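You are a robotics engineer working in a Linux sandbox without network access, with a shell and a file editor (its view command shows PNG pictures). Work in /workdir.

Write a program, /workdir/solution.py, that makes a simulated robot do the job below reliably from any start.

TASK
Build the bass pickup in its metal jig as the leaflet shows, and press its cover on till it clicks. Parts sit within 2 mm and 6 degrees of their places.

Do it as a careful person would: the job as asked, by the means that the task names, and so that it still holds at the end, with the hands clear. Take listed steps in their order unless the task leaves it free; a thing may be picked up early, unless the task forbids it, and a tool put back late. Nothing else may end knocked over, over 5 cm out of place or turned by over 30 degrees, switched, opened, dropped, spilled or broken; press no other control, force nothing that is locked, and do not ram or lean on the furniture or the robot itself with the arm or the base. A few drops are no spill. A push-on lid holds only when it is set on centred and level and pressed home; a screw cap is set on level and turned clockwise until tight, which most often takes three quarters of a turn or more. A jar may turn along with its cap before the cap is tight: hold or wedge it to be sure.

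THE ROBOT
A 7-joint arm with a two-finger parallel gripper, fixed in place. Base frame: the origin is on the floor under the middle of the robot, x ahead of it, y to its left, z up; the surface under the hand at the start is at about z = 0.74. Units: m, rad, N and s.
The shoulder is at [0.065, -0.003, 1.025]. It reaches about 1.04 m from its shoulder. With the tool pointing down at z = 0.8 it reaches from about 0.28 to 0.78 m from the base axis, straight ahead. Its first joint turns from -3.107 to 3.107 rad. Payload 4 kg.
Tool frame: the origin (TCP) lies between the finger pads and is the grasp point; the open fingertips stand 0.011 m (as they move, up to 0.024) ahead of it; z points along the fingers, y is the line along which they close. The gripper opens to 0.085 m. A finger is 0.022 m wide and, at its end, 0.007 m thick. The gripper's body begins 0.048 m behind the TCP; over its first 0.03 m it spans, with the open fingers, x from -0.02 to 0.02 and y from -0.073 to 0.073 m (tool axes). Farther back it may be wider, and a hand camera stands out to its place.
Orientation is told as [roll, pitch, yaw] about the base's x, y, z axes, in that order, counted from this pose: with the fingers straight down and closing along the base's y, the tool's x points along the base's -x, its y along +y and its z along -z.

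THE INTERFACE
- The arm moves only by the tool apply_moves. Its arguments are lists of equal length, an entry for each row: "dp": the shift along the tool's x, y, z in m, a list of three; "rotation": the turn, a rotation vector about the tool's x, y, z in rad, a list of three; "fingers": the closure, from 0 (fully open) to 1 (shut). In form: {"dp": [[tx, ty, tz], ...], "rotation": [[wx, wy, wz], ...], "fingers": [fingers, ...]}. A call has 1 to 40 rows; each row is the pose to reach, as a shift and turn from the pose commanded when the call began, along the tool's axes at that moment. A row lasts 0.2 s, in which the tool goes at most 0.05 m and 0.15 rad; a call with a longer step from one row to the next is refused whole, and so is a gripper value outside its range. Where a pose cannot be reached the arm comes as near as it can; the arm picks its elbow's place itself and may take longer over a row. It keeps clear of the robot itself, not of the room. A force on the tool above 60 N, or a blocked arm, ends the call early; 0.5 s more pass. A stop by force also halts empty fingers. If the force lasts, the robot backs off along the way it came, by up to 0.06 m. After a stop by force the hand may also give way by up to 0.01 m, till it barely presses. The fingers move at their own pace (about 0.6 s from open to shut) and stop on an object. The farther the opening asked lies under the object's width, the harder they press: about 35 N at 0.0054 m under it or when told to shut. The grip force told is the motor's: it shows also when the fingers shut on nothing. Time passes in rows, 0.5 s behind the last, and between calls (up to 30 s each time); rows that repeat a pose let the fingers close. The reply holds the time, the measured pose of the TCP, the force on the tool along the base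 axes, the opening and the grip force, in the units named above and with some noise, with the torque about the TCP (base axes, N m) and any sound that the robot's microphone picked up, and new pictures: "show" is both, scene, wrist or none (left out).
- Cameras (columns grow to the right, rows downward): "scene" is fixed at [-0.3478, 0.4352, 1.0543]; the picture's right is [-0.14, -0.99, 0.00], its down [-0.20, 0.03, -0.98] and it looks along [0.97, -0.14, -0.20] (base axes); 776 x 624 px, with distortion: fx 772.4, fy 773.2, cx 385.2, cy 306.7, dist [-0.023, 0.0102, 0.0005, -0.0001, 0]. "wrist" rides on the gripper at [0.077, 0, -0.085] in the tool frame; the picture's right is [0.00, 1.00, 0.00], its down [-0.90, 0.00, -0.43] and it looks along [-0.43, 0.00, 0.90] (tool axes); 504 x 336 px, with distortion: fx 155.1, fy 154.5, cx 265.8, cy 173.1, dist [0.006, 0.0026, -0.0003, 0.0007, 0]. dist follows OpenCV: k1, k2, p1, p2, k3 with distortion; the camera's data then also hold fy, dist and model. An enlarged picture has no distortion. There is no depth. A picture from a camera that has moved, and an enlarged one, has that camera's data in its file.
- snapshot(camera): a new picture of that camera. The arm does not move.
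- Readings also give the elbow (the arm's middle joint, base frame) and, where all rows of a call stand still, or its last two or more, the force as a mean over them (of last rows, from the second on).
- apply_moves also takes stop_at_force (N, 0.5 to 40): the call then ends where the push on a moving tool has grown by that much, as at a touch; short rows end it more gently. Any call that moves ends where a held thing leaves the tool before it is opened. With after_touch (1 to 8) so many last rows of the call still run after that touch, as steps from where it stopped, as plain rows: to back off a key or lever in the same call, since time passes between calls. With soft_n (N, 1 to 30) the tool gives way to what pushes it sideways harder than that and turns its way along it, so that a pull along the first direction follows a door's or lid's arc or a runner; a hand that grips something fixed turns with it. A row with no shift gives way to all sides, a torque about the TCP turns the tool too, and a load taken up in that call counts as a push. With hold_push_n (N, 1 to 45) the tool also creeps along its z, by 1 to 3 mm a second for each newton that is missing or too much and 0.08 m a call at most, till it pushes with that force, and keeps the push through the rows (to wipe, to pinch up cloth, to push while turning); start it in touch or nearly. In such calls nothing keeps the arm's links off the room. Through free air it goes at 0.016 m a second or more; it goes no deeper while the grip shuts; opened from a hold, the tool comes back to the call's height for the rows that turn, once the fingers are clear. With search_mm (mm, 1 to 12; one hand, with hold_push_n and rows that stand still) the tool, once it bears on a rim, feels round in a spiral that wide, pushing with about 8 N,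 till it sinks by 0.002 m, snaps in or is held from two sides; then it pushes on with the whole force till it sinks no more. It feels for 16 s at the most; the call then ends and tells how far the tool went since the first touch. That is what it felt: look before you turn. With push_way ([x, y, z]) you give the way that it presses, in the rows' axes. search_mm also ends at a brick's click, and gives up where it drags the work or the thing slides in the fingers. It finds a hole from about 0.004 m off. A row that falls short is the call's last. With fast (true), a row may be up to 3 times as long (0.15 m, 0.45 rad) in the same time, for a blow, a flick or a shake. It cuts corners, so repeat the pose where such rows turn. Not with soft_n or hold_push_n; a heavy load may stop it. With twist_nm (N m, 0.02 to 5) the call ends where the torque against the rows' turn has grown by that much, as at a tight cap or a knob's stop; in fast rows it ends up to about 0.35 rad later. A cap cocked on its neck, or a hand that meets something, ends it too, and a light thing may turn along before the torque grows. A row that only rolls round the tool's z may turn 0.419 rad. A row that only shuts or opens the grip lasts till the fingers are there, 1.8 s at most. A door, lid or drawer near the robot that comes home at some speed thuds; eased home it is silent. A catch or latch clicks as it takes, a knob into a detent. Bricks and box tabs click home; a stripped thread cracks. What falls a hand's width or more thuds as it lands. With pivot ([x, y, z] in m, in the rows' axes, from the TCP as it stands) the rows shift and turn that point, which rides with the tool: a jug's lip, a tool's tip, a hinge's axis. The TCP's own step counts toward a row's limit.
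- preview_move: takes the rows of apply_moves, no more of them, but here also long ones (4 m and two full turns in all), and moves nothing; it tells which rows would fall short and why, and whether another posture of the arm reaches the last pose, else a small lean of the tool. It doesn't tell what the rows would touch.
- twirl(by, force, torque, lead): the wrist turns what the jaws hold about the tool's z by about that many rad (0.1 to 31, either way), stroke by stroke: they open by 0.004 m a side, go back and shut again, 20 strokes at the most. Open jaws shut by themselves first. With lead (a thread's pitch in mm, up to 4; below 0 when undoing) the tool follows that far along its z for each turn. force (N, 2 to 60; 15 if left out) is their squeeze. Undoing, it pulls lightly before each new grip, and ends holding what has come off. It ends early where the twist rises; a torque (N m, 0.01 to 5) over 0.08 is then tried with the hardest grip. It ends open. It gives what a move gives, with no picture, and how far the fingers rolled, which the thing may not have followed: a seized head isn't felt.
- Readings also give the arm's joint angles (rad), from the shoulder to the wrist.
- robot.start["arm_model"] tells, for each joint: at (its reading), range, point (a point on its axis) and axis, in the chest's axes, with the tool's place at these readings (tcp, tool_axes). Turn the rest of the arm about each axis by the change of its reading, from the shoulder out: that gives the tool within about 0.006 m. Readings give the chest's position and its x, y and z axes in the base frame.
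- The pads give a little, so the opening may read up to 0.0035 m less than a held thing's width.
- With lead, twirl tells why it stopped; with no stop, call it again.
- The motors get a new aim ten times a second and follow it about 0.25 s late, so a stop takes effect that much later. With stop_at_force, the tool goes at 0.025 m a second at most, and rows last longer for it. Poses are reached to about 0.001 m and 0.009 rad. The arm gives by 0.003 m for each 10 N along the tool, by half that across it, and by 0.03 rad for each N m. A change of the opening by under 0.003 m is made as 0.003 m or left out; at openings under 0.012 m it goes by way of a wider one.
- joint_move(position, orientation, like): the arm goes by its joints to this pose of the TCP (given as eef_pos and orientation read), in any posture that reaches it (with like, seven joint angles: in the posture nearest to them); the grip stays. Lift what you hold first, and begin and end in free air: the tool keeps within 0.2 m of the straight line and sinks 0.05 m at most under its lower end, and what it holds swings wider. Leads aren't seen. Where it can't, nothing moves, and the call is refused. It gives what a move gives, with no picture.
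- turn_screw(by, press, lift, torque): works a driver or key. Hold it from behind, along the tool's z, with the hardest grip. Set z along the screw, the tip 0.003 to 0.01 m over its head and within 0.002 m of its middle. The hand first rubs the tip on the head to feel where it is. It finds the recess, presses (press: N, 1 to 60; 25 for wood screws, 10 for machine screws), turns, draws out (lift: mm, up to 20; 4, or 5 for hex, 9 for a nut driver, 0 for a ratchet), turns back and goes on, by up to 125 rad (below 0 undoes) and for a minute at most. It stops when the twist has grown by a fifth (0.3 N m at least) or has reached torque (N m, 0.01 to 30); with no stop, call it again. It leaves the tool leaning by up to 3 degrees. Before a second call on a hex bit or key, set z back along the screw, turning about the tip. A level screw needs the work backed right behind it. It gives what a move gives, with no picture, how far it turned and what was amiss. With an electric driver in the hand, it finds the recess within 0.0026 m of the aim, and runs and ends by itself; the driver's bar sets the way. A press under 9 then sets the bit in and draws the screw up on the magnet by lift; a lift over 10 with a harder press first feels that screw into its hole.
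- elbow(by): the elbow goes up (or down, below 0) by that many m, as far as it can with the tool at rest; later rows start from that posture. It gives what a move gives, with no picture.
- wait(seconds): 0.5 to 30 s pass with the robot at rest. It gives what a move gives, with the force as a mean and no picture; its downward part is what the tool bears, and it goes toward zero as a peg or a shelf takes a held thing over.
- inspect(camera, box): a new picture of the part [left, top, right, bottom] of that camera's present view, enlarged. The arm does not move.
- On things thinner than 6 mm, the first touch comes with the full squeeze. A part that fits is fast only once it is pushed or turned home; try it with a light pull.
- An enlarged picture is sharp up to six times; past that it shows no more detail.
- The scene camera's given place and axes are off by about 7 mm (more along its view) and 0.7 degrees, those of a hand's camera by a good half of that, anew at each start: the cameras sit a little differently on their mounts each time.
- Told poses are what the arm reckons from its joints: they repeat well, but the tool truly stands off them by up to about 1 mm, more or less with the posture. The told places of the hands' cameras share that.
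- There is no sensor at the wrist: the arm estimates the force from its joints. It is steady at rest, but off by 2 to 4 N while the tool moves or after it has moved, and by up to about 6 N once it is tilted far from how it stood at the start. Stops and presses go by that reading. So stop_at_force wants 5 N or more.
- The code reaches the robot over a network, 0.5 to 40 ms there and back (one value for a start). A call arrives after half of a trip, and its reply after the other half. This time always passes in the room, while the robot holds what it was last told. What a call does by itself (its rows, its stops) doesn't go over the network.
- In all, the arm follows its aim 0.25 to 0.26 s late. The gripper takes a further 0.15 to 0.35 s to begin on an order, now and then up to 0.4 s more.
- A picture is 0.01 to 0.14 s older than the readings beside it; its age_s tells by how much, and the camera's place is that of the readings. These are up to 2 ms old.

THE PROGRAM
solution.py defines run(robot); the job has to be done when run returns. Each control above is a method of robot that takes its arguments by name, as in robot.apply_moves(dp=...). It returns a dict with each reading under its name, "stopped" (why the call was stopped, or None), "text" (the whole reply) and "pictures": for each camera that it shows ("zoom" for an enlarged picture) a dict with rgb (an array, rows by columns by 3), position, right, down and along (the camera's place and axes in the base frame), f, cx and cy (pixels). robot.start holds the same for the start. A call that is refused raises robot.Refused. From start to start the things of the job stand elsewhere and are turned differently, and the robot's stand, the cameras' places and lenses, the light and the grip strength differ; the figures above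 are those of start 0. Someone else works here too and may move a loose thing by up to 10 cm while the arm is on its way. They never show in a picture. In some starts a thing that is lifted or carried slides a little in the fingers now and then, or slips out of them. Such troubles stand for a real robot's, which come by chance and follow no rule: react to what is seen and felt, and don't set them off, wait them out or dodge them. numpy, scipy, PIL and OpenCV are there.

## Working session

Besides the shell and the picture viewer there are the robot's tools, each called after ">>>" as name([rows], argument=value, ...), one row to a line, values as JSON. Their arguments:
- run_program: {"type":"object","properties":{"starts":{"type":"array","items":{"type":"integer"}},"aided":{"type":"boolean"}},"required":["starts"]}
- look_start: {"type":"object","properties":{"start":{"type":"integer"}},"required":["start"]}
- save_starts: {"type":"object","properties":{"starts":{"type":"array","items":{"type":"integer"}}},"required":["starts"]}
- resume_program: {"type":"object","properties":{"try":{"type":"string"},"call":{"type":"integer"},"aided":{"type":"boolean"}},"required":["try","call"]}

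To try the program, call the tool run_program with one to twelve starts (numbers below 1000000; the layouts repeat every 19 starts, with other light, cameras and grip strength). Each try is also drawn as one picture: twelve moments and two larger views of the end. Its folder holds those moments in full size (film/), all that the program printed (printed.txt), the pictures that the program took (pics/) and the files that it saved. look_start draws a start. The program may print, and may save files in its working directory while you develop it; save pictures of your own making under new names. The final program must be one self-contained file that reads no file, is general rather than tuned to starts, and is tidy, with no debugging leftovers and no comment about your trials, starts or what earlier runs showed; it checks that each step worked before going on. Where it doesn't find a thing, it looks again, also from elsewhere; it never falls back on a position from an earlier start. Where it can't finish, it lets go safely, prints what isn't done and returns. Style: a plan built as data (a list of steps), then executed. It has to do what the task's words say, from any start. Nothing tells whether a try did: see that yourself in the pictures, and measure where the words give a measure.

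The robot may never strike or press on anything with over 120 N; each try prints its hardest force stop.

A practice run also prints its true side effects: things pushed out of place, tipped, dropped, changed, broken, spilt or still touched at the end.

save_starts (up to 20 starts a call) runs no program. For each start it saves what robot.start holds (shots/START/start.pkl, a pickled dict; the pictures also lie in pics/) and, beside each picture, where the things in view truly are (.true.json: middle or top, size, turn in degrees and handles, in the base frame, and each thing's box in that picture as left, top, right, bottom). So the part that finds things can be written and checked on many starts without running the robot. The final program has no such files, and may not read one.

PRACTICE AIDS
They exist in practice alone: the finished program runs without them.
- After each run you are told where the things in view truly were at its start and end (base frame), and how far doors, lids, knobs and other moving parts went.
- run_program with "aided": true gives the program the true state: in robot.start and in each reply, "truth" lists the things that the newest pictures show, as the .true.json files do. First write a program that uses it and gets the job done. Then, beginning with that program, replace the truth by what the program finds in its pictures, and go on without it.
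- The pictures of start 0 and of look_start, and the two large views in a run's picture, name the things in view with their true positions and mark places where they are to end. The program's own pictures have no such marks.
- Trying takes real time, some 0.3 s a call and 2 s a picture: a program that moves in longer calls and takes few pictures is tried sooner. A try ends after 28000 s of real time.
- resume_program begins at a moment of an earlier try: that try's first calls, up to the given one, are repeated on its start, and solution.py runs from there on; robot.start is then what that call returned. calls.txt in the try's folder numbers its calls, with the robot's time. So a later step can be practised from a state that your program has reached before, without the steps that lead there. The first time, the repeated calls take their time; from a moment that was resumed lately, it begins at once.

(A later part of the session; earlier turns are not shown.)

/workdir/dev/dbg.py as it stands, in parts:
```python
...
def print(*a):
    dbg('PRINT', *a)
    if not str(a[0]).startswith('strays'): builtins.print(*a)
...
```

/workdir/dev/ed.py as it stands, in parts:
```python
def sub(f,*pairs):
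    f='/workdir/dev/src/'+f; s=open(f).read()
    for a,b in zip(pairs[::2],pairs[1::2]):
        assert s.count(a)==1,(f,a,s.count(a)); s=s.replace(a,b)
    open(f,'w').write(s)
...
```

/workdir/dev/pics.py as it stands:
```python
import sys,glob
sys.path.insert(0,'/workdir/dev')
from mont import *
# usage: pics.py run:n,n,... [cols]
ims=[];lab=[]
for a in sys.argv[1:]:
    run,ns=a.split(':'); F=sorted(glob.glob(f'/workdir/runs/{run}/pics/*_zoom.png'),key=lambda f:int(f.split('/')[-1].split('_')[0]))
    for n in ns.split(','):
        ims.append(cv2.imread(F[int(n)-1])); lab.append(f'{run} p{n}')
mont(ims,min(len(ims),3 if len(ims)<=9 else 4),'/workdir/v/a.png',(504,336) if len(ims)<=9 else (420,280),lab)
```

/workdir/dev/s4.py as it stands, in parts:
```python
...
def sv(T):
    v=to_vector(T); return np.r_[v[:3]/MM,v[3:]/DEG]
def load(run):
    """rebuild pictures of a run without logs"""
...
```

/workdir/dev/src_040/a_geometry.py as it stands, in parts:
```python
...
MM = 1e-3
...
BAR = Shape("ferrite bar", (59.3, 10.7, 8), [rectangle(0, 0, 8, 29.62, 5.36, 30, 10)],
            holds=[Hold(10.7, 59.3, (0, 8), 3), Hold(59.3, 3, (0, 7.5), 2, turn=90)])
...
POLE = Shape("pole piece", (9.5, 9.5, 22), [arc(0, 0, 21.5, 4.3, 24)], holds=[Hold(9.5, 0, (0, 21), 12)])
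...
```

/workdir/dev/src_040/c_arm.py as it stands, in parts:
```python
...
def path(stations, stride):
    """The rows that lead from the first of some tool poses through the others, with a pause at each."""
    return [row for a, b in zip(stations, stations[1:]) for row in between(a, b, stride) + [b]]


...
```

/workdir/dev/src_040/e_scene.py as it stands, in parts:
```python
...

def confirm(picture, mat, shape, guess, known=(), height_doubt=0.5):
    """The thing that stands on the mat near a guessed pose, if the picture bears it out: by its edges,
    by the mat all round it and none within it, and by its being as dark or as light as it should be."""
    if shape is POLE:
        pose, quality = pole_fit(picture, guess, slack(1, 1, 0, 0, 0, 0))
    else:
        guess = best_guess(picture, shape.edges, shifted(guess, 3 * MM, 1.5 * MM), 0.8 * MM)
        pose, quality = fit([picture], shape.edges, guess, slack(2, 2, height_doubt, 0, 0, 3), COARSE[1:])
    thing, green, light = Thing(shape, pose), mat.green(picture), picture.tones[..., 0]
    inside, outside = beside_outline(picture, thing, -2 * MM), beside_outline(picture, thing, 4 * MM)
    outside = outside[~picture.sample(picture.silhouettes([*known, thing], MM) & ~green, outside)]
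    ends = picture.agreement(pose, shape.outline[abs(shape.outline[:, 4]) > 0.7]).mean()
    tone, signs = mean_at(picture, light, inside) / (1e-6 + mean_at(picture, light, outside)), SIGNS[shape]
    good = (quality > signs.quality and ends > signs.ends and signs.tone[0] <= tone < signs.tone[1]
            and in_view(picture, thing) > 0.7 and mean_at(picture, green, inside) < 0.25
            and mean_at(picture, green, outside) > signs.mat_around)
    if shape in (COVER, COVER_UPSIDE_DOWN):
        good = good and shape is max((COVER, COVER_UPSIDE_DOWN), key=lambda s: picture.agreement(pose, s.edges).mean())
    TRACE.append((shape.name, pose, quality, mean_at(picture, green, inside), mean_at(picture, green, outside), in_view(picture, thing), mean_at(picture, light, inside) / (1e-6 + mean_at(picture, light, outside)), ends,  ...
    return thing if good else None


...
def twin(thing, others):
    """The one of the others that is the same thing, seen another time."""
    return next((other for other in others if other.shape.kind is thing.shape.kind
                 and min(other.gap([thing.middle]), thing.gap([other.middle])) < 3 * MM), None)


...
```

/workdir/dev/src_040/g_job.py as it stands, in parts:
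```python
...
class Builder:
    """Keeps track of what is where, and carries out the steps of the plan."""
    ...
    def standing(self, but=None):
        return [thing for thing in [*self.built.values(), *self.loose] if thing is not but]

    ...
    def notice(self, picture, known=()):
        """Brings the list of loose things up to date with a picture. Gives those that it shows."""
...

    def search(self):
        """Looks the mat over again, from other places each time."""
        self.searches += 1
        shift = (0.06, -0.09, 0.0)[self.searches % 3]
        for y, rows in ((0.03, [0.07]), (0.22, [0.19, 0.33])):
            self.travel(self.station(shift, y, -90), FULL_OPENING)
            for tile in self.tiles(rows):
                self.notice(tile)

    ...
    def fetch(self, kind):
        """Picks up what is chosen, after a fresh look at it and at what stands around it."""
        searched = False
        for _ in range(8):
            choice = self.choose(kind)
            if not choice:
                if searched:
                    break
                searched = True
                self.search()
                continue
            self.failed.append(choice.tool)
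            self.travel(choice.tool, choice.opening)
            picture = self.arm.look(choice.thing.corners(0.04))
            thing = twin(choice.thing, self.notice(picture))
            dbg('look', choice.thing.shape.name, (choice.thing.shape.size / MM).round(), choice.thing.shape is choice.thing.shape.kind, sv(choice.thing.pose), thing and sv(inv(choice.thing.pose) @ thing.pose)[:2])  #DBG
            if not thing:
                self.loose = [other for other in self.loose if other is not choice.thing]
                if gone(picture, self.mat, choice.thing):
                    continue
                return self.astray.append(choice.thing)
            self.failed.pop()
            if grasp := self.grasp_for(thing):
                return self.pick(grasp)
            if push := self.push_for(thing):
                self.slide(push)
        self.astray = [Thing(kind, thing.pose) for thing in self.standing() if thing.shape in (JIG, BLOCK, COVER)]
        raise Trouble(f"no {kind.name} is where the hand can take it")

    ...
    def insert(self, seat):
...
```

View /workdir/v/a.png

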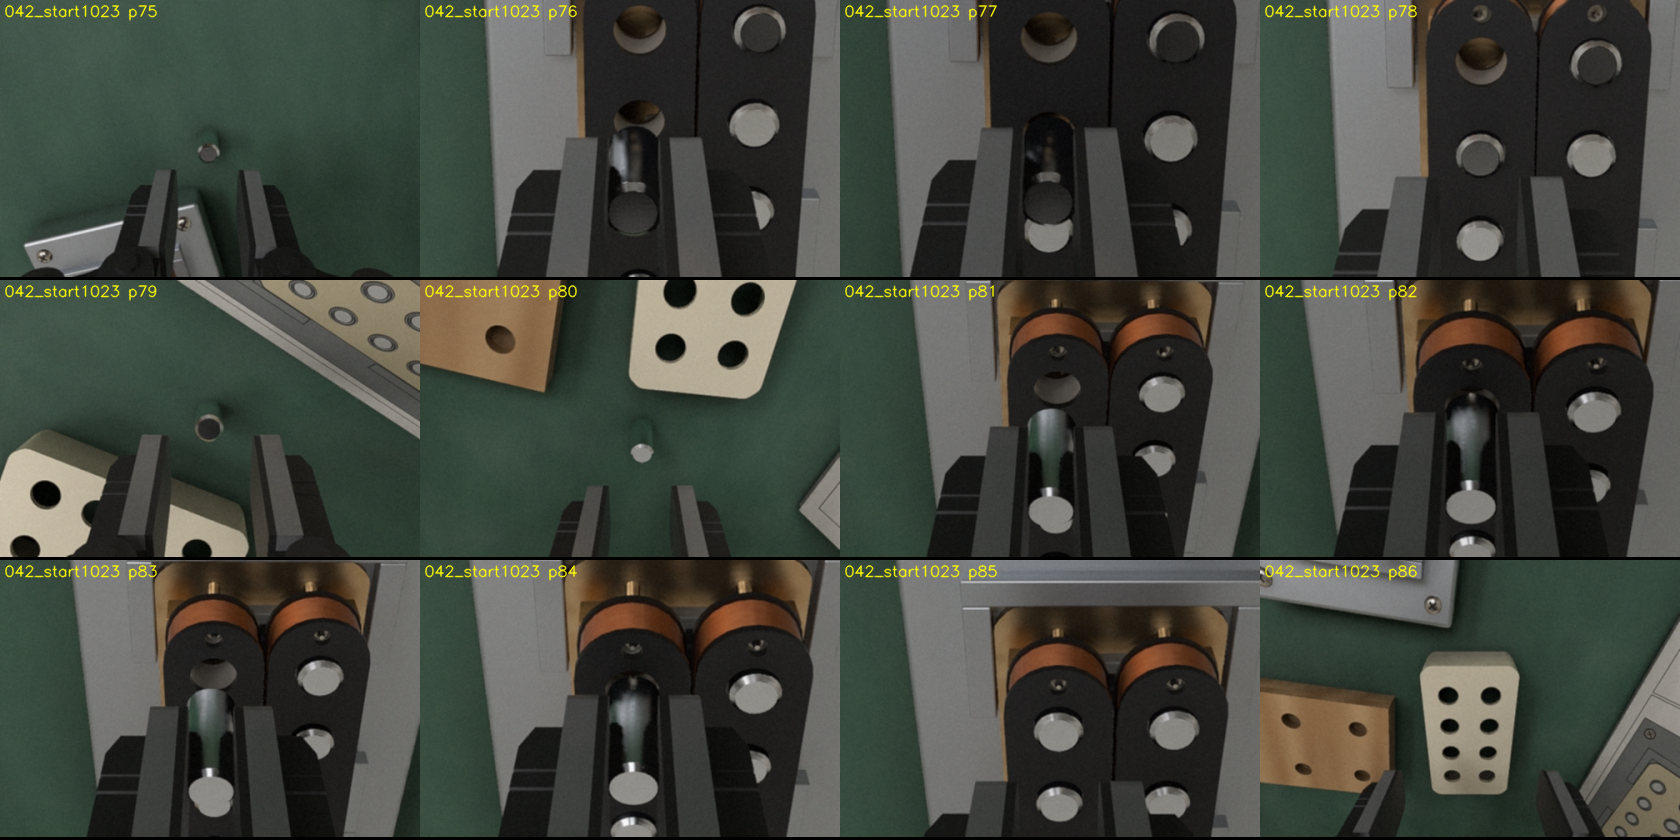

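```bash
cd /workdir && python3 - <<'E'
import sys; sys.path.insert(0,'dev')
from ed import *
sub('e_scene.py','def confirm(picture, mat, shape, guess, known=(), height_doubt=0.5):','def confirm(picture, mat, shape, guess, known=(), height_doubt=0.5, ample_quality=1.0):',
'''    good = (quality > signs.quality and ends > signs.ends and signs.tone[0] <= tone < signs.tone[1]
''','''    good = (quality > min(signs.quality, ample_quality) and ends > signs.ends and signs.tone[0] <= tone < signs.tone[1]
''')
sub('g_job.py','''    def search(self):
''','''    def recognise(self, picture, thing):
        """A loose thing as a new picture shows it, or None. In its old place, it need not show so clearly."""
        again = twin(thing, self.notice(picture))
        if not again and thing in self.loose:
            again = confirm(picture, self.mat, thing.shape, thing.pose, self.standing(but=thing), ample_quality=0.54)
            self.loose[self.loose.index(thing)] = again or thing
        return again

    def search(self):
''','''            thing = twin(choice.thing, self.notice(picture))
''','''            thing = self.recognise(picture, choice.thing)
''')
E
dev/build.sh && awk 'length>120' dev/src/*.py | grep -v DBG | wc -l; cat dev/z1.py; dev/lg2.sh 031_start40 | tail -12
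```

```text
0
from y7 import *
run,n,kind=sys.argv[1].split(':'); n=int(n); kind=getattr(S,kind)
b,pic,mat,jig=mk(run,n); b.seat=make_plan()[-3 if kind is COVER else 4].arguments[0]
part=find_perched([pic(n-2),pic(n-1),pic(n)],mat,kind,b.standing()) if len(sys.argv)>2 else None
for k in (n-2,n-1,n): b.notice(pic(k),[part] if part else [])
for t in [part] if part else b.loose:
    if t.shape.kind is kind:
        t0=time.time(); oth=b.standing(but=t)
        P(run,NM[t.shape],sv(inv(jig.pose)@t.pose).round(1),'gap',round(t.gap(skins(oth))*1e3,1),'room',round(b.room.clearance(skins([t]))*1e3,1),show(t,b.grasp_for(t),mat),round(time.time()-t0))
        P('  near',[(k.shape.name[:4],sv(inv(jig.pose)@k.pose)[:2].round().tolist()) for k in oth if t.gap(skins([k]))<.07])
        if not part:
            ps=list(pushes(t,oth,b.room)); P('  pushes',len(ps),{tuple(sv(inv(jig.pose)@p.shift@jig.pose)[:2].round()) for p in ps},round(time.time()-t0))
[452/p221] retrieve bobbin [536 360 739 0 0 44] None
[458/p224] retrieve bobbin [469 511 739 0 0 -45 ] None
[469/p233] PRINT the front bobbin: no bobbin is where the hand can take it.
[476/p236] retrieve bobbin [632 261 739 0 0 36] None
[482/p239] retrieve bobbin [536 359 740 0 0 44] None
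[488/p242] retrieve bobbin [469 511 739 0 0 -45 ] None
[499/p251] PRINT the front bobbin: no bobbin is where the hand can take it.
[506/p254] retrieve bobbin [632 262 740 0 0 36] None
[512/p257] retrieve bobbin [536 359 739 0 0 44] None
[518/p260] retrieve bobbin [469 511 739 0 0 -45 ] None
[529/p269] PRINT the front bobbin: no bobbin is where the hand can take it.
[530/p269] PRINT Not done: set in the front bobbin; set in the cover; press the cover till it clicks; take the
```

```bash
cd /workdir && python3 - <<'E'
import sys; sys.path[:0]=['/workdir','/workdir/dev']
from s4 import *
pic,mat,jig,over,tiles,N=load('042_start90')
b=Builder.__new__(Builder); b.mat=mat; b.built={'the jig':jig}; b.loose=[]; b.may_have_fallen={POLE,BAR}
for n in (43,44,45): b.notice(pic(n))
for n in (46,50,54,58,62,66,70):
    t=[t for t in b.loose if t.shape.kind is BAR][0]
    r=b.recognise(pic(n,0.071),t); print(n,r and (r.shape.size/MM,sv(r.pose)), r in b.loose)
E
python3 dev/z1.py 031_start40:227:BOBBIN 2>&1 | tail -4;  python3 dev/z1.py 031_start40:224:BOBBIN 2>&1 | tail -4; python3 dev/pics.py 031_start40:222,223,224
```

```text
46 (array([59.3,  8. , 10.7]), array([389.96, 536.15, 740.03,   0.  ,  -0.  , 137.34])) True
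50 (array([59.3,  8. , 10.7]), array([390.18, 536.71, 740.19,   0.  ,  -0.  , 137.39])) True
54 (array([59.3,  8. , 10.7]), array([389.91, 536.18, 740.22,   0.  ,  -0.  , 137.61])) True
58 (array([59.3,  8. , 10.7]), array([390.11, 536.44, 740.19,   0.  ,  -0.  , 137.53])) True
62 (array([59.3,  8. , 10.7]), array([390.01, 536.69, 740.33,   0.  ,  -0.  , 137.33])) True
66 (array([59.3,  8. , 10.7]), array([390.17, 536.21, 740.31,   0.  ,  -0.  , 137.57])) True
70 (array([59.3,  8. , 10.7]), array([390.17, 536.74, 740.39,   0.  ,  -0.  , 137.4 ])) True
  File "/workdir/dev/w6.py", line 4, in things
    def things(L): return [Thing(next(s for s in SIGNS if s.name==nm and s is not s.kind) if f else SH[nm],p) for nm,f,p in L['things']]
                                                                                                                            ~^^^^^^^^^^
KeyError: 'things'
031_start40 BOBBIN [ 32.4 -62.2   0.7   0.    0.  178.8] gap 5.9 room 185.4 NONE 20
  near [('jig', [0.0, 0.0]), ('ferr', [0.0, -0.0]), ('bobb', [1.0, 11.0]), ('base', [0.0, 0.0]), ('pole', [155.0, -60.0])]
  pushes 10 {(np.float64(-40.0), np.float64(1.0))} 29
```

View /workdir/v/a.png

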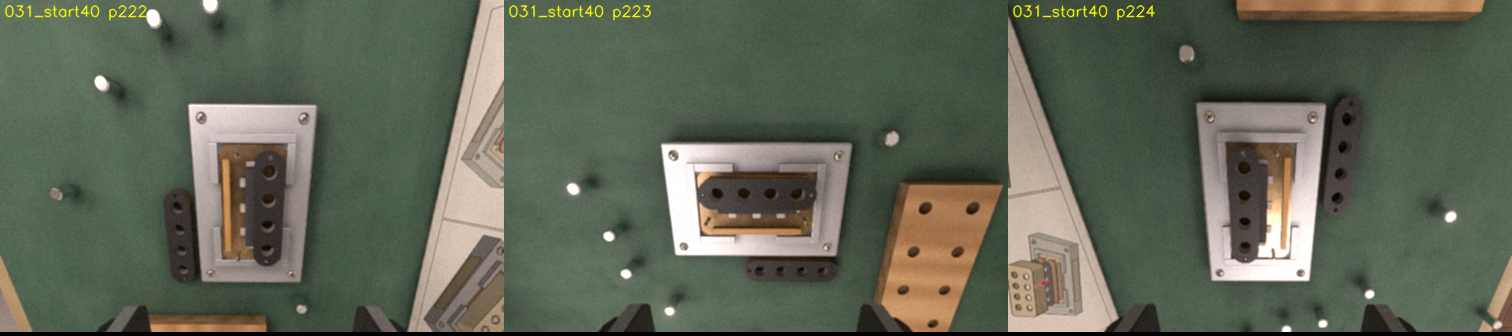

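```bash
cd /workdir; ls; ls dev dev/src; wc -l dev/src/* dev/final_042.py solution.py; diff -r dev/src dev/src_040
```

```text
dev
pics
runs
shots
solution.py
start0
v
dev:
build.sh
core0.py
cv.py
dbg.py
e1.py
e2.py
e3.py
e4.py
ed.py
final_032.py
final_042.py
fits.pkl
h1.pkl
h1.py
h2.py
h3.py
lay.py
leaf.py
lg.sh
lg2.sh
lib0.py
lw.py
m1.py
m2.py
mont.py
off.py
p1.py
p2.py
p3.py
p4.py
p5.py
p6.py
p7.py
p8.py
pics.py
pl.py
q1.py
q2.pkl
q2.py
q3.py
q4.py
q5.py
r1.py
r2.py
r3.py
r4.py
r5.py
r6.py
rp.py
rp2.py
s1.py
s2.py
s3.py
s4.py
sl.py
solution_015.py
src
src_015
src_020
src_024
src_026
src_028
src_029
src_030
src_040
src_v0
t1.py
t10.py
t11.py
t2.py
t3.py
t4.py
t5.py
t6.py
t6h.py
t7.py
t7b.py
t8.py
t9.py
t_ik.py
tm.py
u1.py
u2.py
u3.py
u4.py
u5.py
v1.py
v2.py
v3.py
v4.py
v5.py
v6.py
w1.py
w2.py
w3.py
w4.py
w5.py
w6.py
w7.py
w8.py
w9.py
x1.py
x2.py
x3.py
x4.py
x_chaos.py
x_collect.py
x_ik.py
x_push.py
x_start.py
x_tumble.py
y1.py
y2.py
y3.py
y4.py
y5.py
y6.py
y7.py
y8.py
y9.py
z1.py

dev/src:
a_geometry.py
b_picture.py
c_arm.py
d_calib.py
e_scene.py
f_grasp.py
g_job.py
   340 dev/src/a_geometry.py
   187 dev/src/b_picture.py
   160 dev/src/c_arm.py
    42 dev/src/d_calib.py
   370 dev/src/e_scene.py
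   141 dev/src/f_grasp.py
   583 dev/src/g_job.py
  1786 dev/final_042.py
  1860 solution.py
  5469 total
diff -r dev/src/e_scene.py dev/src_040/e_scene.py
202c202
< def confirm(picture, mat, shape, guess, known=(), height_doubt=0.5, ample_quality=1.0):
---
> def confirm(picture, mat, shape, guess, known=(), height_doubt=0.5):
215c215
<     good = (quality > min(signs.quality, ample_quality) and ends > signs.ends and signs.tone[0] <= tone < signs.tone[1]
---
>     good = (quality > signs.quality and ends > signs.ends and signs.tone[0] <= tone < signs.tone[1]
diff -r dev/src/g_job.py dev/src_040/g_job.py
214,221d213
<     def recognise(self, picture, thing):
<         """A loose thing as a new picture shows it, or None. In its old place, it need not show so clearly."""
<         again = twin(thing, self.notice(picture))
<         if not again and thing in self.loose:
<             again = confirm(picture, self.mat, thing.shape, thing.pose, self.standing(but=thing), ample_quality=0.54)
<             self.loose[self.loose.index(thing)] = again or thing
<         return again
< 
279c271
<             thing = self.recognise(picture, choice.thing)
---
>             thing = twin(choice.thing, self.notice(picture))
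```

```bash
cd /workdir; cat dev/build.sh; cat dev/src/g_job.py
```

```text
#!/bin/bash
cd /workdir
if [ "$1" = final ]; then cat dev/src/[a-z]_*.py | grep -v '#DBG' | python3 -c "
import sys,re; sys.stdout.write(re.sub(r'\n{4,}', '\n\n\n', sys.stdin.read()))" > solution.py
else cat dev/src/[a-z]_*.py dev/dbg.py $1 > solution.py; fi
python3 -c "import solution"


# ---------------------------------------------------------------- the job

RELEASE = 4 * MM
SEATED_WITHIN = 1.4 * MM
HELD_UP = 1.8 * MM
BACK_OFF = rise(-0.016)


@dataclass
class Seat:
    """Where a part goes: its place on the part that guides it, and from how high above that it is guided."""
    name: str
    shape: Shape
    guide: str
    place: tuple
    lead_in: float
    surround: float = 0.012     # how much of the guide its pictures must take in around it

    def on(self, guide_pose):
        return guide_pose @ frame(np.array(self.place) * MM)


class Builder:
    """Keeps track of what is where, and carries out the steps of the plan."""

    def __init__(self, robot):
        self.arm = Arm(robot)
        self.mat = self.room = None
        self.built = {}             # the jig and the parts in it, by name
        self.loose = []             # the things on the mat
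        self.seat = None            # the seat that is being filled
        self.held = None            # the grasp of the part in the hand
        self.dropped = None         # a part that has just left the fingers, as it was then
        self.astray = []            # parts that are to be looked for, each where it may have come to rest
        self.may_have_fallen = {POLE, BAR}
        self.failed = []            # tool poses from which a part could not be seen or taken
        self.searches = 0

    @property
    def jig(self):
        return self.built["the jig"]

    def standing(self, but=None):
        return [thing for thing in [*self.built.values(), *self.loose] if thing is not but]

    def in_hand(self):
        return Thing(self.held.shape, self.arm.pose @ self.held.grip)

    # ------------------------------------------------------------ moving

    def mind_grip(self):
        if self.held and (self.arm.opening < self.held.width - 4 * MM or "left the tool" in str(self.arm.stopped)):
            self.dropped, self.held = self.in_hand(), None
            self.astray.append(self.dropped)
            raise Trouble(f"the {self.dropped.shape.name} left the fingers")

    def go(self, *stations, **options):
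        """A move through free air."""
        for route in (stations, stations[-1:]):
            self.arm.move(*route, **options)
            self.mind_grip()
            miss = norm(self.arm.pose[:3, 3] - stations[-1][:3, 3])
            if self.arm.stopped or miss > 0.015:
                break
            if miss < 4 * MM:
                return
        raise Trouble(f"the arm fell short of its aim ({self.arm.stopped or 'it was not stopped'})")

    def lower_to(self, tool):
        """Goes slowly, and no farther than a light touch. Gives how far above its aim the tool has stayed."""
        self.arm.move(tool, stride=0.004, stop_at_force=10)
        self.mind_grip()
        return self.arm.pose[2, 3] - tool[2, 3]

    def touch(self, place, doubt=2 * MM):
        """Presses lightly on a level face with the shut fingertips. Gives how much higher than expected it is."""
        tool = fingertips_on(place)
        self.arm.set_opening(0)
        self.lower_to(rise(-doubt) @ tool)
        self.arm.move(rise(-3 * MM) @ self.arm.pose, stride=0.002, in_touch=True)
        excess = self.arm.pose[2, 3] - tool[2, 3]
        dbg('touch', round(excess / MM, 2), self.arm.force)  #DBG
        self.go(rise(excess + 0.012) @ tool, stride=0.006)
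        return excess

    def body(self):
        """Points on the hand and on what it holds, in the tool's frame."""
        if not self.held:
            return hand_points(self.arm.asked)
        return np.vstack([hand_points(self.held.width), carry(self.held.grip, self.held.shape.skin)])

    def lifted(self, tool):
        """The tool pose, raised till the hand and its load are over all that stands on the mat."""
        return rise(max(0.0, self.mat.z + CARRY_HEIGHT - carry(tool, self.body())[:, 2].min())) @ tool

    def lift(self):
        self.go(self.lifted(self.arm.aim), stride=0.01)

    def leeway(self, tools):
        body = self.body()
        return min(self.room.leeway(tool, body) if reachable(tool) else -1.0 for tool in tools)

    def travel(self, goal, opening=None):
        """Goes to a tool pose, or above it, by the shortest of a few routes that keeps clear of the room.

        Given an opening, the fingers narrow to it as they leave, or widen to it once they are there."""
        opening = self.arm.asked if opening is None else opening
        self.arm.asked = min(self.arm.asked, opening)
        start, end = self.lifted(self.arm.aim), self.lifted(goal)
        hub = self.mat.at(0, 0.12)[:2, 3]
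        ways = [[], [frame((*(hub - tool[:2, 3]), 0)) @ tool for tool in (start, end)],
                [within_reach(at_height(tool, self.mat.z + OVER_EVERYTHING)) for tool in (start, end)]]
        ways[2:2] = [ways[1][:1], ways[1][1:]]
        enough = min(0.02, self.leeway([start, end]) - 0.004)
        rated = [min(enough, self.leeway(path([start, *way, end], 0.02))) for way in ways]
        dbg('travel', np.round(rated, 3))  #DBG
        if max(rated) < min(0.0, enough):
            raise Trouble("there is no clear way for the hand")
        first = [start] if start[2, 3] > self.arm.aim[2, 3] + MM else []
        self.go(*first, *ways[int(np.argmax(rated))], end)
        self.arm.keep_elbow_up()
        if opening > self.arm.asked:
            self.arm.set_opening(opening)

    # ------------------------------------------------------------ looking over the mat

    def station(self, x, y, yaw):
        return within_reach(self.mat.at(x, y, OVER_EVERYTHING) @ spin(yaw * DEG) @ FINGERS_DOWN)

    def tiles(self, rows):
        """Enlarged pictures of the mat, from left to right along some rows."""
        cross = np.array([[-0.19, 0, 0], [0.19, 0, 0], [0, -0.12, 0], [0, 0.12, 0]])
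        return [self.arm.look(carry(self.mat.at(0.62 * side * self.mat.half_width, y), cross))
                for y in rows for side in (0, -1, 1)]

    def survey(self):
        """Finds the mat, the jig and the parts, calibrates the camera, and learns where the hand may go."""
        height = TABLE_ABOUT + OVER_EVERYTHING
        self.go(at_height(self.arm.aim, max(height, self.arm.aim[2, 3])))
        overviews = [self.arm.look()]
        self.arm.unwind(Mat(overviews, TABLE_ABOUT).middle + [0, 0, OVER_EVERYTHING])
        for _ in range(2):
            x, y, _ = Mat(overviews, TABLE_ABOUT).middle
            over_middle = frame((x, y, height), (0, 0, np.arctan2(y, x) - np.pi))
            self.go(within_reach(over_middle @ frame((0.06, 0, 0)) @ FINGERS_DOWN))
            overviews.append(self.arm.look())
        self.mat, tiles = Mat(overviews, TABLE_ABOUT), []
        side = self.mat.half_width
        for x, y, yaw, rows in ((0, 0, -90, [0.07]), (0.07 - side, -0.03, 0, []), (0.07 - side, 0.19, 0, []),
                                (0, 0.25, -90, [0.19, 0.33]), (side - 0.125, 0.19, -180, [])):
            self.go(self.station(x, y, yaw))
            overviews.append(self.arm.look())
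            tiles += self.tiles(rows)
        self.mat = Mat(overviews, TABLE_ABOUT)
        self.built["the jig"] = find_jig(tiles[3:] + tiles[:3], self.mat)
        self.room = Room(self.mat, overviews, [self.jig])
        views = self.views_of_jig() + [tile for tile in tiles if in_view(tile, self.jig) > 0.6]
        plate = self.jig.pose @ rise(JIG_TOP * MM)
        self.travel(fingertips_on(plate), 0)
        excess = self.touch(plate, doubt=0.015)
        if abs(excess) > 0.015:
            raise Trouble("the jig is not where it was seen")
        self.jig.pose = rise(excess) @ self.jig.pose
        calibrate(self.arm, self.jig, views)
        self.mat = Mat(overviews, self.jig.pose[2, 3])
        for tile in tiles:
            self.notice(tile)
        self.room = Room(self.mat, overviews, self.standing())
        dbg('survey', sv(self.jig.pose), [t.shape.name[:3] for t in self.loose], keep=self)  #DBG

    def views_of_jig(self):
        pictures = []
        for yaw, lean_x, lean_y in ((-180, 0, 0), (-180, 0, 20), (-180, 20, 0), (-90, 20, 0),
                                    (-90, 0, 0), (0, 20, 0), (0, 0, -20), (0, 0, 0)):
            lean = frame((0, 0, 0.02), (lean_x * DEG, lean_y * DEG, 0))
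            tool = within_reach(self.jig.pose @ lean @ spin(yaw * DEG) @ frame((0.025, 0, 0.09)) @ FINGERS_DOWN)
            if self.leeway([tool]) > 0.01:
                self.travel(tool)
                pictures.append(self.arm.look(self.jig.corners(0.01)))
        return pictures

    def views_around(self, thing):
        """Pictures of a thing's place and its surroundings from three sides."""
        x, y, _ = carry(inv(self.mat.pose), thing.middle)
        side = self.mat.half_width - 0.12
        vantages = [self.mat.at(np.clip(x, -side, side), np.clip(y, 0, 0.25), 0.155),
                    self.mat.at(0.5 * x, np.clip(y, 0.08, 0.18), 0.2)]
        square = corners([(-1, -1, 0), (1, 1, 0)]) * (0.08 + thing.shape.kind.size[0] / 2)
        area, pictures = carry(self.mat.at(x, y, 0.015), square), []
        for above, yaw in itertools.product(vantages, (0, -90, -180, -45, -135, 45, -225)):
            tool = within_reach(above @ spin(yaw * DEG) @ frame((0.02, 0, 0)) @ FINGERS_DOWN)
            if len(pictures) < 3 and self.leeway([tool]) > 0.01:
                self.travel(tool, FULL_OPENING)
                pictures.append(self.arm.look(area))
                _LOG['log'][-1].update(tag='around', things=[(t.shape.name, t.shape is not t.shape.kind, t.pose) for t in self.standing()])  #DBG
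        if len(pictures) < 2:
            raise Trouble(f"the camera does not get round the {thing.shape.name}")
        return pictures

    def notice(self, picture, known=()):
        """Brings the list of loose things up to date with a picture. Gives those that it shows."""
        seen = []
        for thing in detect(picture, self.mat, [*self.built.values(), *known], self.may_have_fallen):
            old = twin(thing, self.loose)
            if old and old.shape is not thing.shape:
                thing = confirm(picture, self.mat, old.shape, old.pose) or thing
            seen.append(thing)
        things = seen + [old for old in self.loose if not gone(picture, self.mat, old) and not twin(old, seen)]
        self.loose = [thing for thing in things if not piece_of(thing, things)]
        return [thing for thing in seen if thing in self.loose]

    def recognise(self, picture, thing):
        """A loose thing as a new picture shows it, or None. In its old place, it need not show so clearly."""
        again = twin(thing, self.notice(picture))
        if not again and thing in self.loose:
            again = confirm(picture, self.mat, thing.shape, thing.pose, self.standing(but=thing), ample_quality=0.54)
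            self.loose[self.loose.index(thing)] = again or thing
        return again

    def search(self):
        """Looks the mat over again, from other places each time."""
        self.searches += 1
        shift = (0.06, -0.09, 0.0)[self.searches % 3]
        for y, rows in ((0.03, [0.07]), (0.22, [0.19, 0.33])):
            self.travel(self.station(shift, y, -90), FULL_OPENING)
            for tile in self.tiles(rows):
                self.notice(tile)

    # ------------------------------------------------------------ picking up and putting aside

    def grasp_for(self, thing, without=None, ceiling=np.inf):
        others = [other for other in self.standing(but=thing) if other is not without]
        poles = [other.pose[:3, 3] for other in others if other.shape is POLE]
        if thing.shape is BOBBIN and poles and thing.gap(poles) < MM:
            return None
        return best_grasp(thing, others, self.room, heading(self.jig.pose), self.failed, self.serves, ceiling)

    def push_for(self, thing):
        """A push that brings a thing to where it can be taken, or None. Poles would topple or roll."""
        others = self.standing(but=thing)
        for push in pushes(thing, others, self.room) if thing.shape.kind is not POLE else ():
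            moved = Thing(thing.shape, push.shift @ thing.pose)
            tried = any(np.allclose(push.tool, tool, atol=0.01) for tool in self.failed)
            if (self.mat.margin(moved.middle) > 0.05 and not tried
                    and best_grasp(moved, others, self.room, heading(self.jig.pose), [], self.serves, 15)):
                return push
        return None

    def serves(self, grasp):
        return grasp.shape is not self.seat.shape or self.release_height(grasp) is not None

    def choose(self, kind):
        """What to go for next: a grasp of a part of this kind, or else of one that hems it in, or else a push."""
        parts = [thing for thing in self.loose if thing.shape.kind is kind]
        for ceiling in (3, 8, np.inf):
            grasps = list(filter(None, (self.grasp_for(part, ceiling=ceiling) for part in parts)))
            if grasps:
                return min(grasps, key=lambda grasp: grasp.cost)
        in_the_way = (other for part in parts for other in self.loose if other is not part and other.shape.holds
                      and part.gap(skins([other])) < 0.03 and self.grasp_for(part, without=other))
        return next(filter(None, itertools.chain(map(self.grasp_for, in_the_way), map(self.push_for, parts))), None)

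    def fetch(self, kind):
        """Picks up what is chosen, after a fresh look at it and at what stands around it."""
        searched = False
        for _ in range(8):
            choice = self.choose(kind)
            if not choice:
                if searched:
                    break
                searched = True
                self.search()
                continue
            self.failed.append(choice.tool)
            self.travel(choice.tool, choice.opening)
            picture = self.arm.look(choice.thing.corners(0.04))
            thing = self.recognise(picture, choice.thing)
            dbg('look', choice.thing.shape.name, (choice.thing.shape.size / MM).round(), choice.thing.shape is choice.thing.shape.kind, sv(choice.thing.pose), thing and sv(inv(choice.thing.pose) @ thing.pose)[:2])  #DBG
            if not thing:
                self.loose = [other for other in self.loose if other is not choice.thing]
                if gone(picture, self.mat, choice.thing):
                    continue
                return self.astray.append(choice.thing)
            self.failed.pop()
            if grasp := self.grasp_for(thing):
                return self.pick(grasp)
            if push := self.push_for(thing):
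                self.slide(push)
        self.astray = [Thing(kind, thing.pose) for thing in self.standing() if thing.shape in (JIG, BLOCK, COVER)]
< truncated lines 298-303 >
...ures = self.views_around(lost)
        self.loose = [thing for thing in self.loose
                      if thing.shape is BLOCK or not any(gone(picture, self.mat, thing) for picture in pictures)]
        part = find_perched(pictures, self.mat, lost.shape.kind, self.standing())
        dbg('retrieve', lost.shape.name, sv(lost.pose), part and sv(part.pose))  #DBG
        for picture in pictures:
            self.notice(picture, [part] if part else [])
        if part and sum(apart(tool, part.pose) < 0.015 for tool in self.failed) < 3:
            grasp = self.grasp_for(part)
            if grasp:
                self.astray.append(part)
                self.pick(grasp)
                self.astray.clear()

    def pick(self, grasp):
        dbg('pick', sv(grasp.grip), 'cost', round(grasp.cost, 1), 'open', round(grasp.opening / MM), 'slant', round(slant(grasp.tool) / DEG))  #DBG
        self.failed.append(grasp.tool)
        self.travel(grasp.tool, grasp.opening)
        self.go(grasp.thing.above(0.026) @ grasp.tool, stride=0.012)
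        if self.lower_to(grasp.tool) > 2 * MM:
            raise Trouble(f"the fingers met something over the {grasp.thing.shape.name}")
        grasp.grip = frame(to_vector(inv(self.arm.pose) @ grasp.tool)[:3] * [1, 0, 1]) @ grasp.grip
        self.arm.set_opening(0)
        dbg('shut', round(self.arm.opening / MM, 1), self.arm.force, sv(inv(grasp.tool) @ self.arm.pose))  #DBG
        if abs(self.arm.opening - grasp.width) > 3.5 * MM:
            self.arm.set_opening(grasp.opening)
            raise Trouble(f"the fingers did not close on the {grasp.thing.shape.name}")
        self.failed.pop()
        self.held = grasp
        self.loose = [thing for thing in self.loose if thing is not grasp.thing]
        self.lift()

    def slide(self, push):
        dbg('push', sv(inv(push.thing.pose) @ push.tool), sv(push.shift)[:2])  #DBG
        self.failed.append(push.tool)
        self.travel(push.tool, push.opening)
        if self.lower_to(push.tool) > 2 * MM:
            raise Trouble(f"the fingers met something beside the {push.thing.shape.name}")
        self.arm.move(push.shift @ push.tool, stride=0.004, stop_at_force=10)
        push.thing.pose = frame((*(self.arm.pose - push.tool)[:2, 3], 0)) @ push.thing.pose
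        self.go(frame(-4 * MM * push.shift[:3, 3] / norm(push.shift[:3, 3])) @ self.arm.pose, stride=0.004)
        self.lift()

    def measure_grip(self, picture):
        """Finds how the part now sits in the fingers."""
        pose, quality = fit_held(picture, self.in_hand())
        dbg('held', sv(inv(self.in_hand().pose) @ pose), round(quality, 2))  #DBG
        if quality < 0.3:
            raise Trouble(f"the {self.held.shape.name} cannot be made out in the fingers")
        self.held.grip = inv(picture.tool) @ pose

    def free_spot(self):
        """The nearest pose on the mat where the held part can be put down and, if possible, be taken in a good way."""
        around, shape, free = skins(self.standing()), self.held.shape, []
        spots = [self.mat.at(x, y) @ spin(yaw * DEG) for x in np.arange(-0.26, 0.27, 0.02)
                 for y in np.arange(0.05, 0.3, 0.02) for yaw in range(0, 360, 45)]
        for spot in sorted(spots, key=lambda spot: apart(spot, self.arm.pose) + 0.02 * self.turn_to(spot)):
            part, tool = Thing(shape, spot), spot @ inv(self.held.grip)
            if (reachable(tool, ROLL_LIMIT - 0.4) and part.gap(around) > 0.02
                    and hand_gap(hand_boxes(self.held.width + 8 * MM), tool, around) > 8 * MM
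                    and self.leeway([tool, tool @ BACK_OFF, self.lifted(tool @ BACK_OFF)]) > 0.015):
                if (self.grasp_for(part, ceiling=3 if shape is shape.kind else NOT_RIGHTING)
                        and self.leeway(between(self.lifted(self.arm.aim), self.lifted(tool), 0.02)) > 0):
                    return spot
                free.append(spot)
        if not free:
            raise Trouble("there is no free spot on the mat")
        return free[0]

    def turn_to(self, spot):
        return abs(posture(spot @ inv(self.held.grip))[5] - posture(self.arm.aim)[5])

    def put_aside(self):
        """Puts the held part down on the mat, with the hand leaning against it as when it was taken."""
        if not self.held:
            return
        spot = self.free_spot()
        self.travel(spot @ inv(self.held.grip))
        self.go(rise(0.03) @ spot @ inv(self.held.grip), stride=0.012)
        self.lower_to(rise(-MM) @ spot @ inv(self.held.grip))
        dbg('aside', sv(spot), round((self.in_hand().pose[2, 3] - spot[2, 3]) / MM + 1, 1), self.arm.force)  #DBG
        self.loose.append(Thing(self.held.shape, spot))
        self.release(8 * MM)
        self.go(self.arm.aim @ BACK_OFF, stride=0.005)
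        self.lift()

    def release(self, spare):
        width, self.held = self.held.width, None
        self.arm.set_opening(width + spare)

    # ------------------------------------------------------------ setting parts in

    def register(self, picture, seat, part):
        """Finds the guiding part in a picture, and gives the seat's pose on it."""
        guide = self.built[seat.guide]
        blockers = [part] + [thing for thing in self.built.values() if thing is not guide]
        landmarks = guide.shape.edges
        if guide.shape is BASEPLATE:
            landmarks = np.vstack([landmarks, carry_edges(inv(guide.pose) @ self.jig.pose, JIG.edges)])
        guess = best_guess(picture, landmarks, shifted(guide.pose, 2.5 * MM, 0.5 * MM), 0.3 * MM, blockers)
        pose, quality = fit([picture], guide.shape.edges, guess, slack(0.7, 0.7, 0.1, 0, 0, 0.4), FINE, blockers)
        dbg('guide', sv(inv(guide.pose) @ pose), round(quality, 2))  #DBG
        return seat.on(pose if quality > 0.3 else guide.pose)

    def release_height(self, grasp):
        """How near its seat the fingers can bring a part in this grasp; None if that is not well within its guide."""
        tool = self.seat.on(self.built[self.seat.guide].pose) @ inv(grasp.grip)
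        boxes = np.vstack([hand_boxes(grasp.width), hand_boxes(grasp.width + RELEASE)])
        around = skins(self.built.values())
        if grasp.square and slant(tool) < 14 * DEG and self.leeway([tool, rise(0.03) @ tool]) > 0:
            for height in np.arange(0, (self.seat.lead_in - 1.9) * MM, 0.5 * MM):
                if hand_gap(boxes, rise(height) @ tool, around) > 0.35 * MM:
                    return height
        return None

    def line_up(self, seat):
        """Brings the held part to just above its guide, as the pictures show both. Gives the seat's pose."""
        goal = seat.on(self.built[seat.guide].pose)
        self.travel(goal @ inv(self.held.grip))
        for look in range(4):
            mouth = Thing(seat.shape, rise(seat.lead_in * MM - seat.shape.size[2] / 2) @ goal)
            picture = self.arm.look(np.vstack([self.in_hand().corners(0.004), mouth.corners(seat.surround)]))
            self.measure_grip(picture)
            goal = self.register(picture, seat, self.in_hand())
            dbg('off', sv(inv(goal) @ self.in_hand().pose))  #DBG
            if look and apart(goal, self.in_hand().pose) < 1.2 * MM:
                break
            self.go(rise((seat.lead_in + 2.5) * MM) @ goal @ inv(self.held.grip), stride=0.008)
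        return goal

    def centre(self, seat):
        """Shares out the play that the held part has between the jig's rails."""
        for _ in range(3):
            picture = self.arm.look(self.in_hand().corners(seat.surround))
            self.measure_grip(picture)
            miss = (self.register(picture, seat, self.in_hand()) - self.in_hand().pose)[:2, 3]
            dbg('centre', sv(inv(self.jig.pose) @ frame((*miss, 0)) @ self.jig.pose)[:2], self.arm.force)  #DBG
            if not 0.3 * MM < norm(miss) < 2 * MM:
                break
            self.arm.move(frame((*miss, 0)) @ self.arm.aim, in_touch=True)
            self.mind_grip()

    def insert(self, seat):
        goal = self.line_up(seat)
        height, tool = self.release_height(self.held), goal @ inv(self.held.grip)
        if height is None:
            raise Trouble(f"{seat.name} has shifted too far in the fingers")
        for level in sorted({max(height, (seat.lead_in - 3.5) * MM), height}, reverse=True):
            short = self.lower_to(rise(level) @ tool)
            dbg('lower', round(level / MM, 1), 'short', round(short / MM, 1), sv(inv(goal) @ self.in_hand().pose)[:2], self.arm.force, self.arm.stopped)  #DBG
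            if short > HELD_UP:
                self.arm.feel_for_hole()
                self.mind_grip()
                dbg('felt', sv(inv(goal) @ self.in_hand().pose), self.arm.force, self.arm.stopped)  #DBG
                break
        if self.arm.pose[2, 3] - tool[2, 3] > height + HELD_UP or apart(self.arm.pose, tool) > 4 * MM:
            raise Trouble(f"{seat.name} does not go in")
        if self.built[seat.guide] is self.jig:
            self.centre(seat)
        self.dropped = Thing(seat.shape, goal)
        self.release(RELEASE)
        self.go(rise(seat.shape.size[2] + 0.004) @ self.arm.aim, stride=0.008)

    def check_seated(self, seat):
        """Gives the part as it sits, if the picture and a touch agree that it is in its seat."""
        part = Thing(seat.shape, seat.on(self.built[seat.guide].pose))
        self.dropped, self.astray = None, [part]
        picture = self.arm.look(part.corners(seat.surround))
        goal = self.register(picture, seat, part)
        if seat.shape is POLE:
            pose, quality = pole_fit(picture, goal, slack(0.3, 0.3, 1, 0, 0, 0), [self.built[seat.guide]])
            pose = frame(pose[:3, 3] - goal[:3, 3]) @ goal
        else:
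            pose, quality = fit([picture], seat.shape.edges, goal, slack(1, 1, 2, 3, 2, 2), COARSE[1:])
        off = to_vector(inv(goal) @ pose)
        dbg('seated', sv(inv(goal) @ pose), round(quality, 2))  #DBG
        in_place = norm(off[:2]) < 1.8 * MM and abs(off[2]) < 2.2 * MM and norm(off[3:]) < 2.2 * DEG
        if seat.shape is not POLE and not (quality > 0.3 and in_place):
            raise Trouble(f"{seat.name} is not seen in its seat")
        if seat.shape not in (BASEPLATE, COVER) and abs(self.touch(goal @ rise(seat.shape.size[2]))) > SEATED_WITHIN:
            raise Trouble(f"{seat.name} is not felt in its seat")
        self.astray.clear()
        return Thing(seat.shape, part.pose @ frame((*off[:2], 0), (0, 0, off[5])))

    def get_good_grip(self, seat):
        """Gets a part for the seat into the hand, by way of the mat if the first grasp does not serve."""
        for _ in range(8):
            if self.held and self.held.shape is seat.shape and self.serves(self.held):
                return
            self.put_aside()
            if self.astray:
                self.retrieve(self.astray.pop())
            else:
                self.fetch(seat.shape)
        raise Trouble(f"the hand gets no good grip on {seat.name}")

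    def set_in(self, seat):
        self.seat, goal = seat, seat.on(self.built[seat.guide].pose)
        if not (self.dropped and apart(self.dropped.pose, goal) < 4 * MM):
            self.dropped = None
            self.get_good_grip(seat)
            self.insert(seat)
        self.built[seat.name] = self.check_seated(seat)

    def press_home(self, seat):
        """Presses on the middle of the cover, harder and harder, till it clicks."""
        if seat.name not in self.built:
            self.set_in(seat)
        tool = fingertips_on(self.built[seat.name].top)
        self.arm.set_opening(0)
        self.lower_to(rise(3 * MM) @ tool)
        self.arm.heard.clear()
        idle, give = self.arm.force, np.zeros(3)
        for depth in np.arange(0, 0.04, 2 * MM):
            push = self.arm.force - idle
            if self.arm.heard or self.arm.stopped or push[2] > 32:
                break
            give[:2] += 0.3 * MM * push[:2] * (norm(push[:2]) > 1.5)    # so that the cover is not dragged sideways
            self.arm.move(frame(give - [0, 0, depth]) @ tool, stride=MM, in_touch=True)
            dbg('press', round(depth / MM), sv(inv(tool) @ self.arm.pose)[:3], self.arm.force - idle, self.arm.heard)  #DBG
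        self.arm.move(rise(MM) @ self.arm.pose, stride=0.004, in_touch=True)
        self.go(rise(0.02) @ tool, stride=0.008)
        if not any("snap" in sound or "click" in sound for sound in self.arm.heard):
            self.astray = [self.built.pop(seat.name)]
            raise Trouble("the cover has not clicked")

    def withdraw(self):
        self.travel(self.station(0, 0.1, -90), FULL_OPENING)

    def recover(self):
        """Gets the hand back into free air after a trouble."""
        if self.room:
            self.lift()

    def let_go(self):
        """Leaves the work with an empty hand."""
        if self.room:
            self.put_aside()
            self.withdraw()


# ---------------------------------------------------------------- the plan

@dataclass
class Step:
    says: str
    action: object
    arguments: tuple = ()
    tries: int = 8


def make_plan():
    """The leaflet's steps. Each bobbin's poles go in from right to left, so that none hides the next hole."""
    seats = [Seat("the baseplate", BASEPLATE, "the jig", (0, 0, JIG_TOP + 0.6), 4.5),
             Seat("the ferrite bar", BAR, "the baseplate", (0, 0, 2), 4, surround=0.024),
             Seat("the rear bobbin", BOBBIN, "the baseplate", (0, ROW, 10), 12),
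             Seat("the front bobbin", BOBBIN, "the baseplate", (0, -ROW, 10), 12)]
    seats += [Seat(f"pole {number} of {bobbin.name}", POLE, bobbin.name, (x, 0, -7.5), 19.5)
              for bobbin in seats[2:] for number, x in enumerate(reversed(COLUMNS), 1)]
    cover = Seat("the cover", COVER, "the jig", (0, 0, JIG_TOP + 4.6), 20)
    return ([Step("find the jig and the parts", Builder.survey, tries=3)]
            + [Step(f"set in {seat.name}", Builder.set_in, (seat,)) for seat in seats + [cover]]
            + [Step("press the cover till it clicks", Builder.press_home, (cover,)),
               Step("take the hand away", Builder.withdraw)])


def carry_out(step, builder, troubles):
    for attempt in range(step.tries):
        try:
            if attempt:
                builder.recover()
            step.action(builder, *step.arguments)
            return True
        except troubles as trouble:
            print(f"Trying to {step.says}: {trouble}.")
    return False


def run(robot):
    builder, plan, troubles = Builder(robot), make_plan(), (Trouble, robot.Refused, ValueError)
    for index, step in enumerate(plan):
        dbg('=====', step.says)  #DBG
        if not carry_out(step, builder, troubles):
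            carry_out(Step("let go safely", Builder.let_go, tries=3), builder, troubles)
            print("Not done: " + "; ".join(left.says for left in plan[index:]) + ".")
            return
    print("The pickup is built and its cover has clicked.")
```

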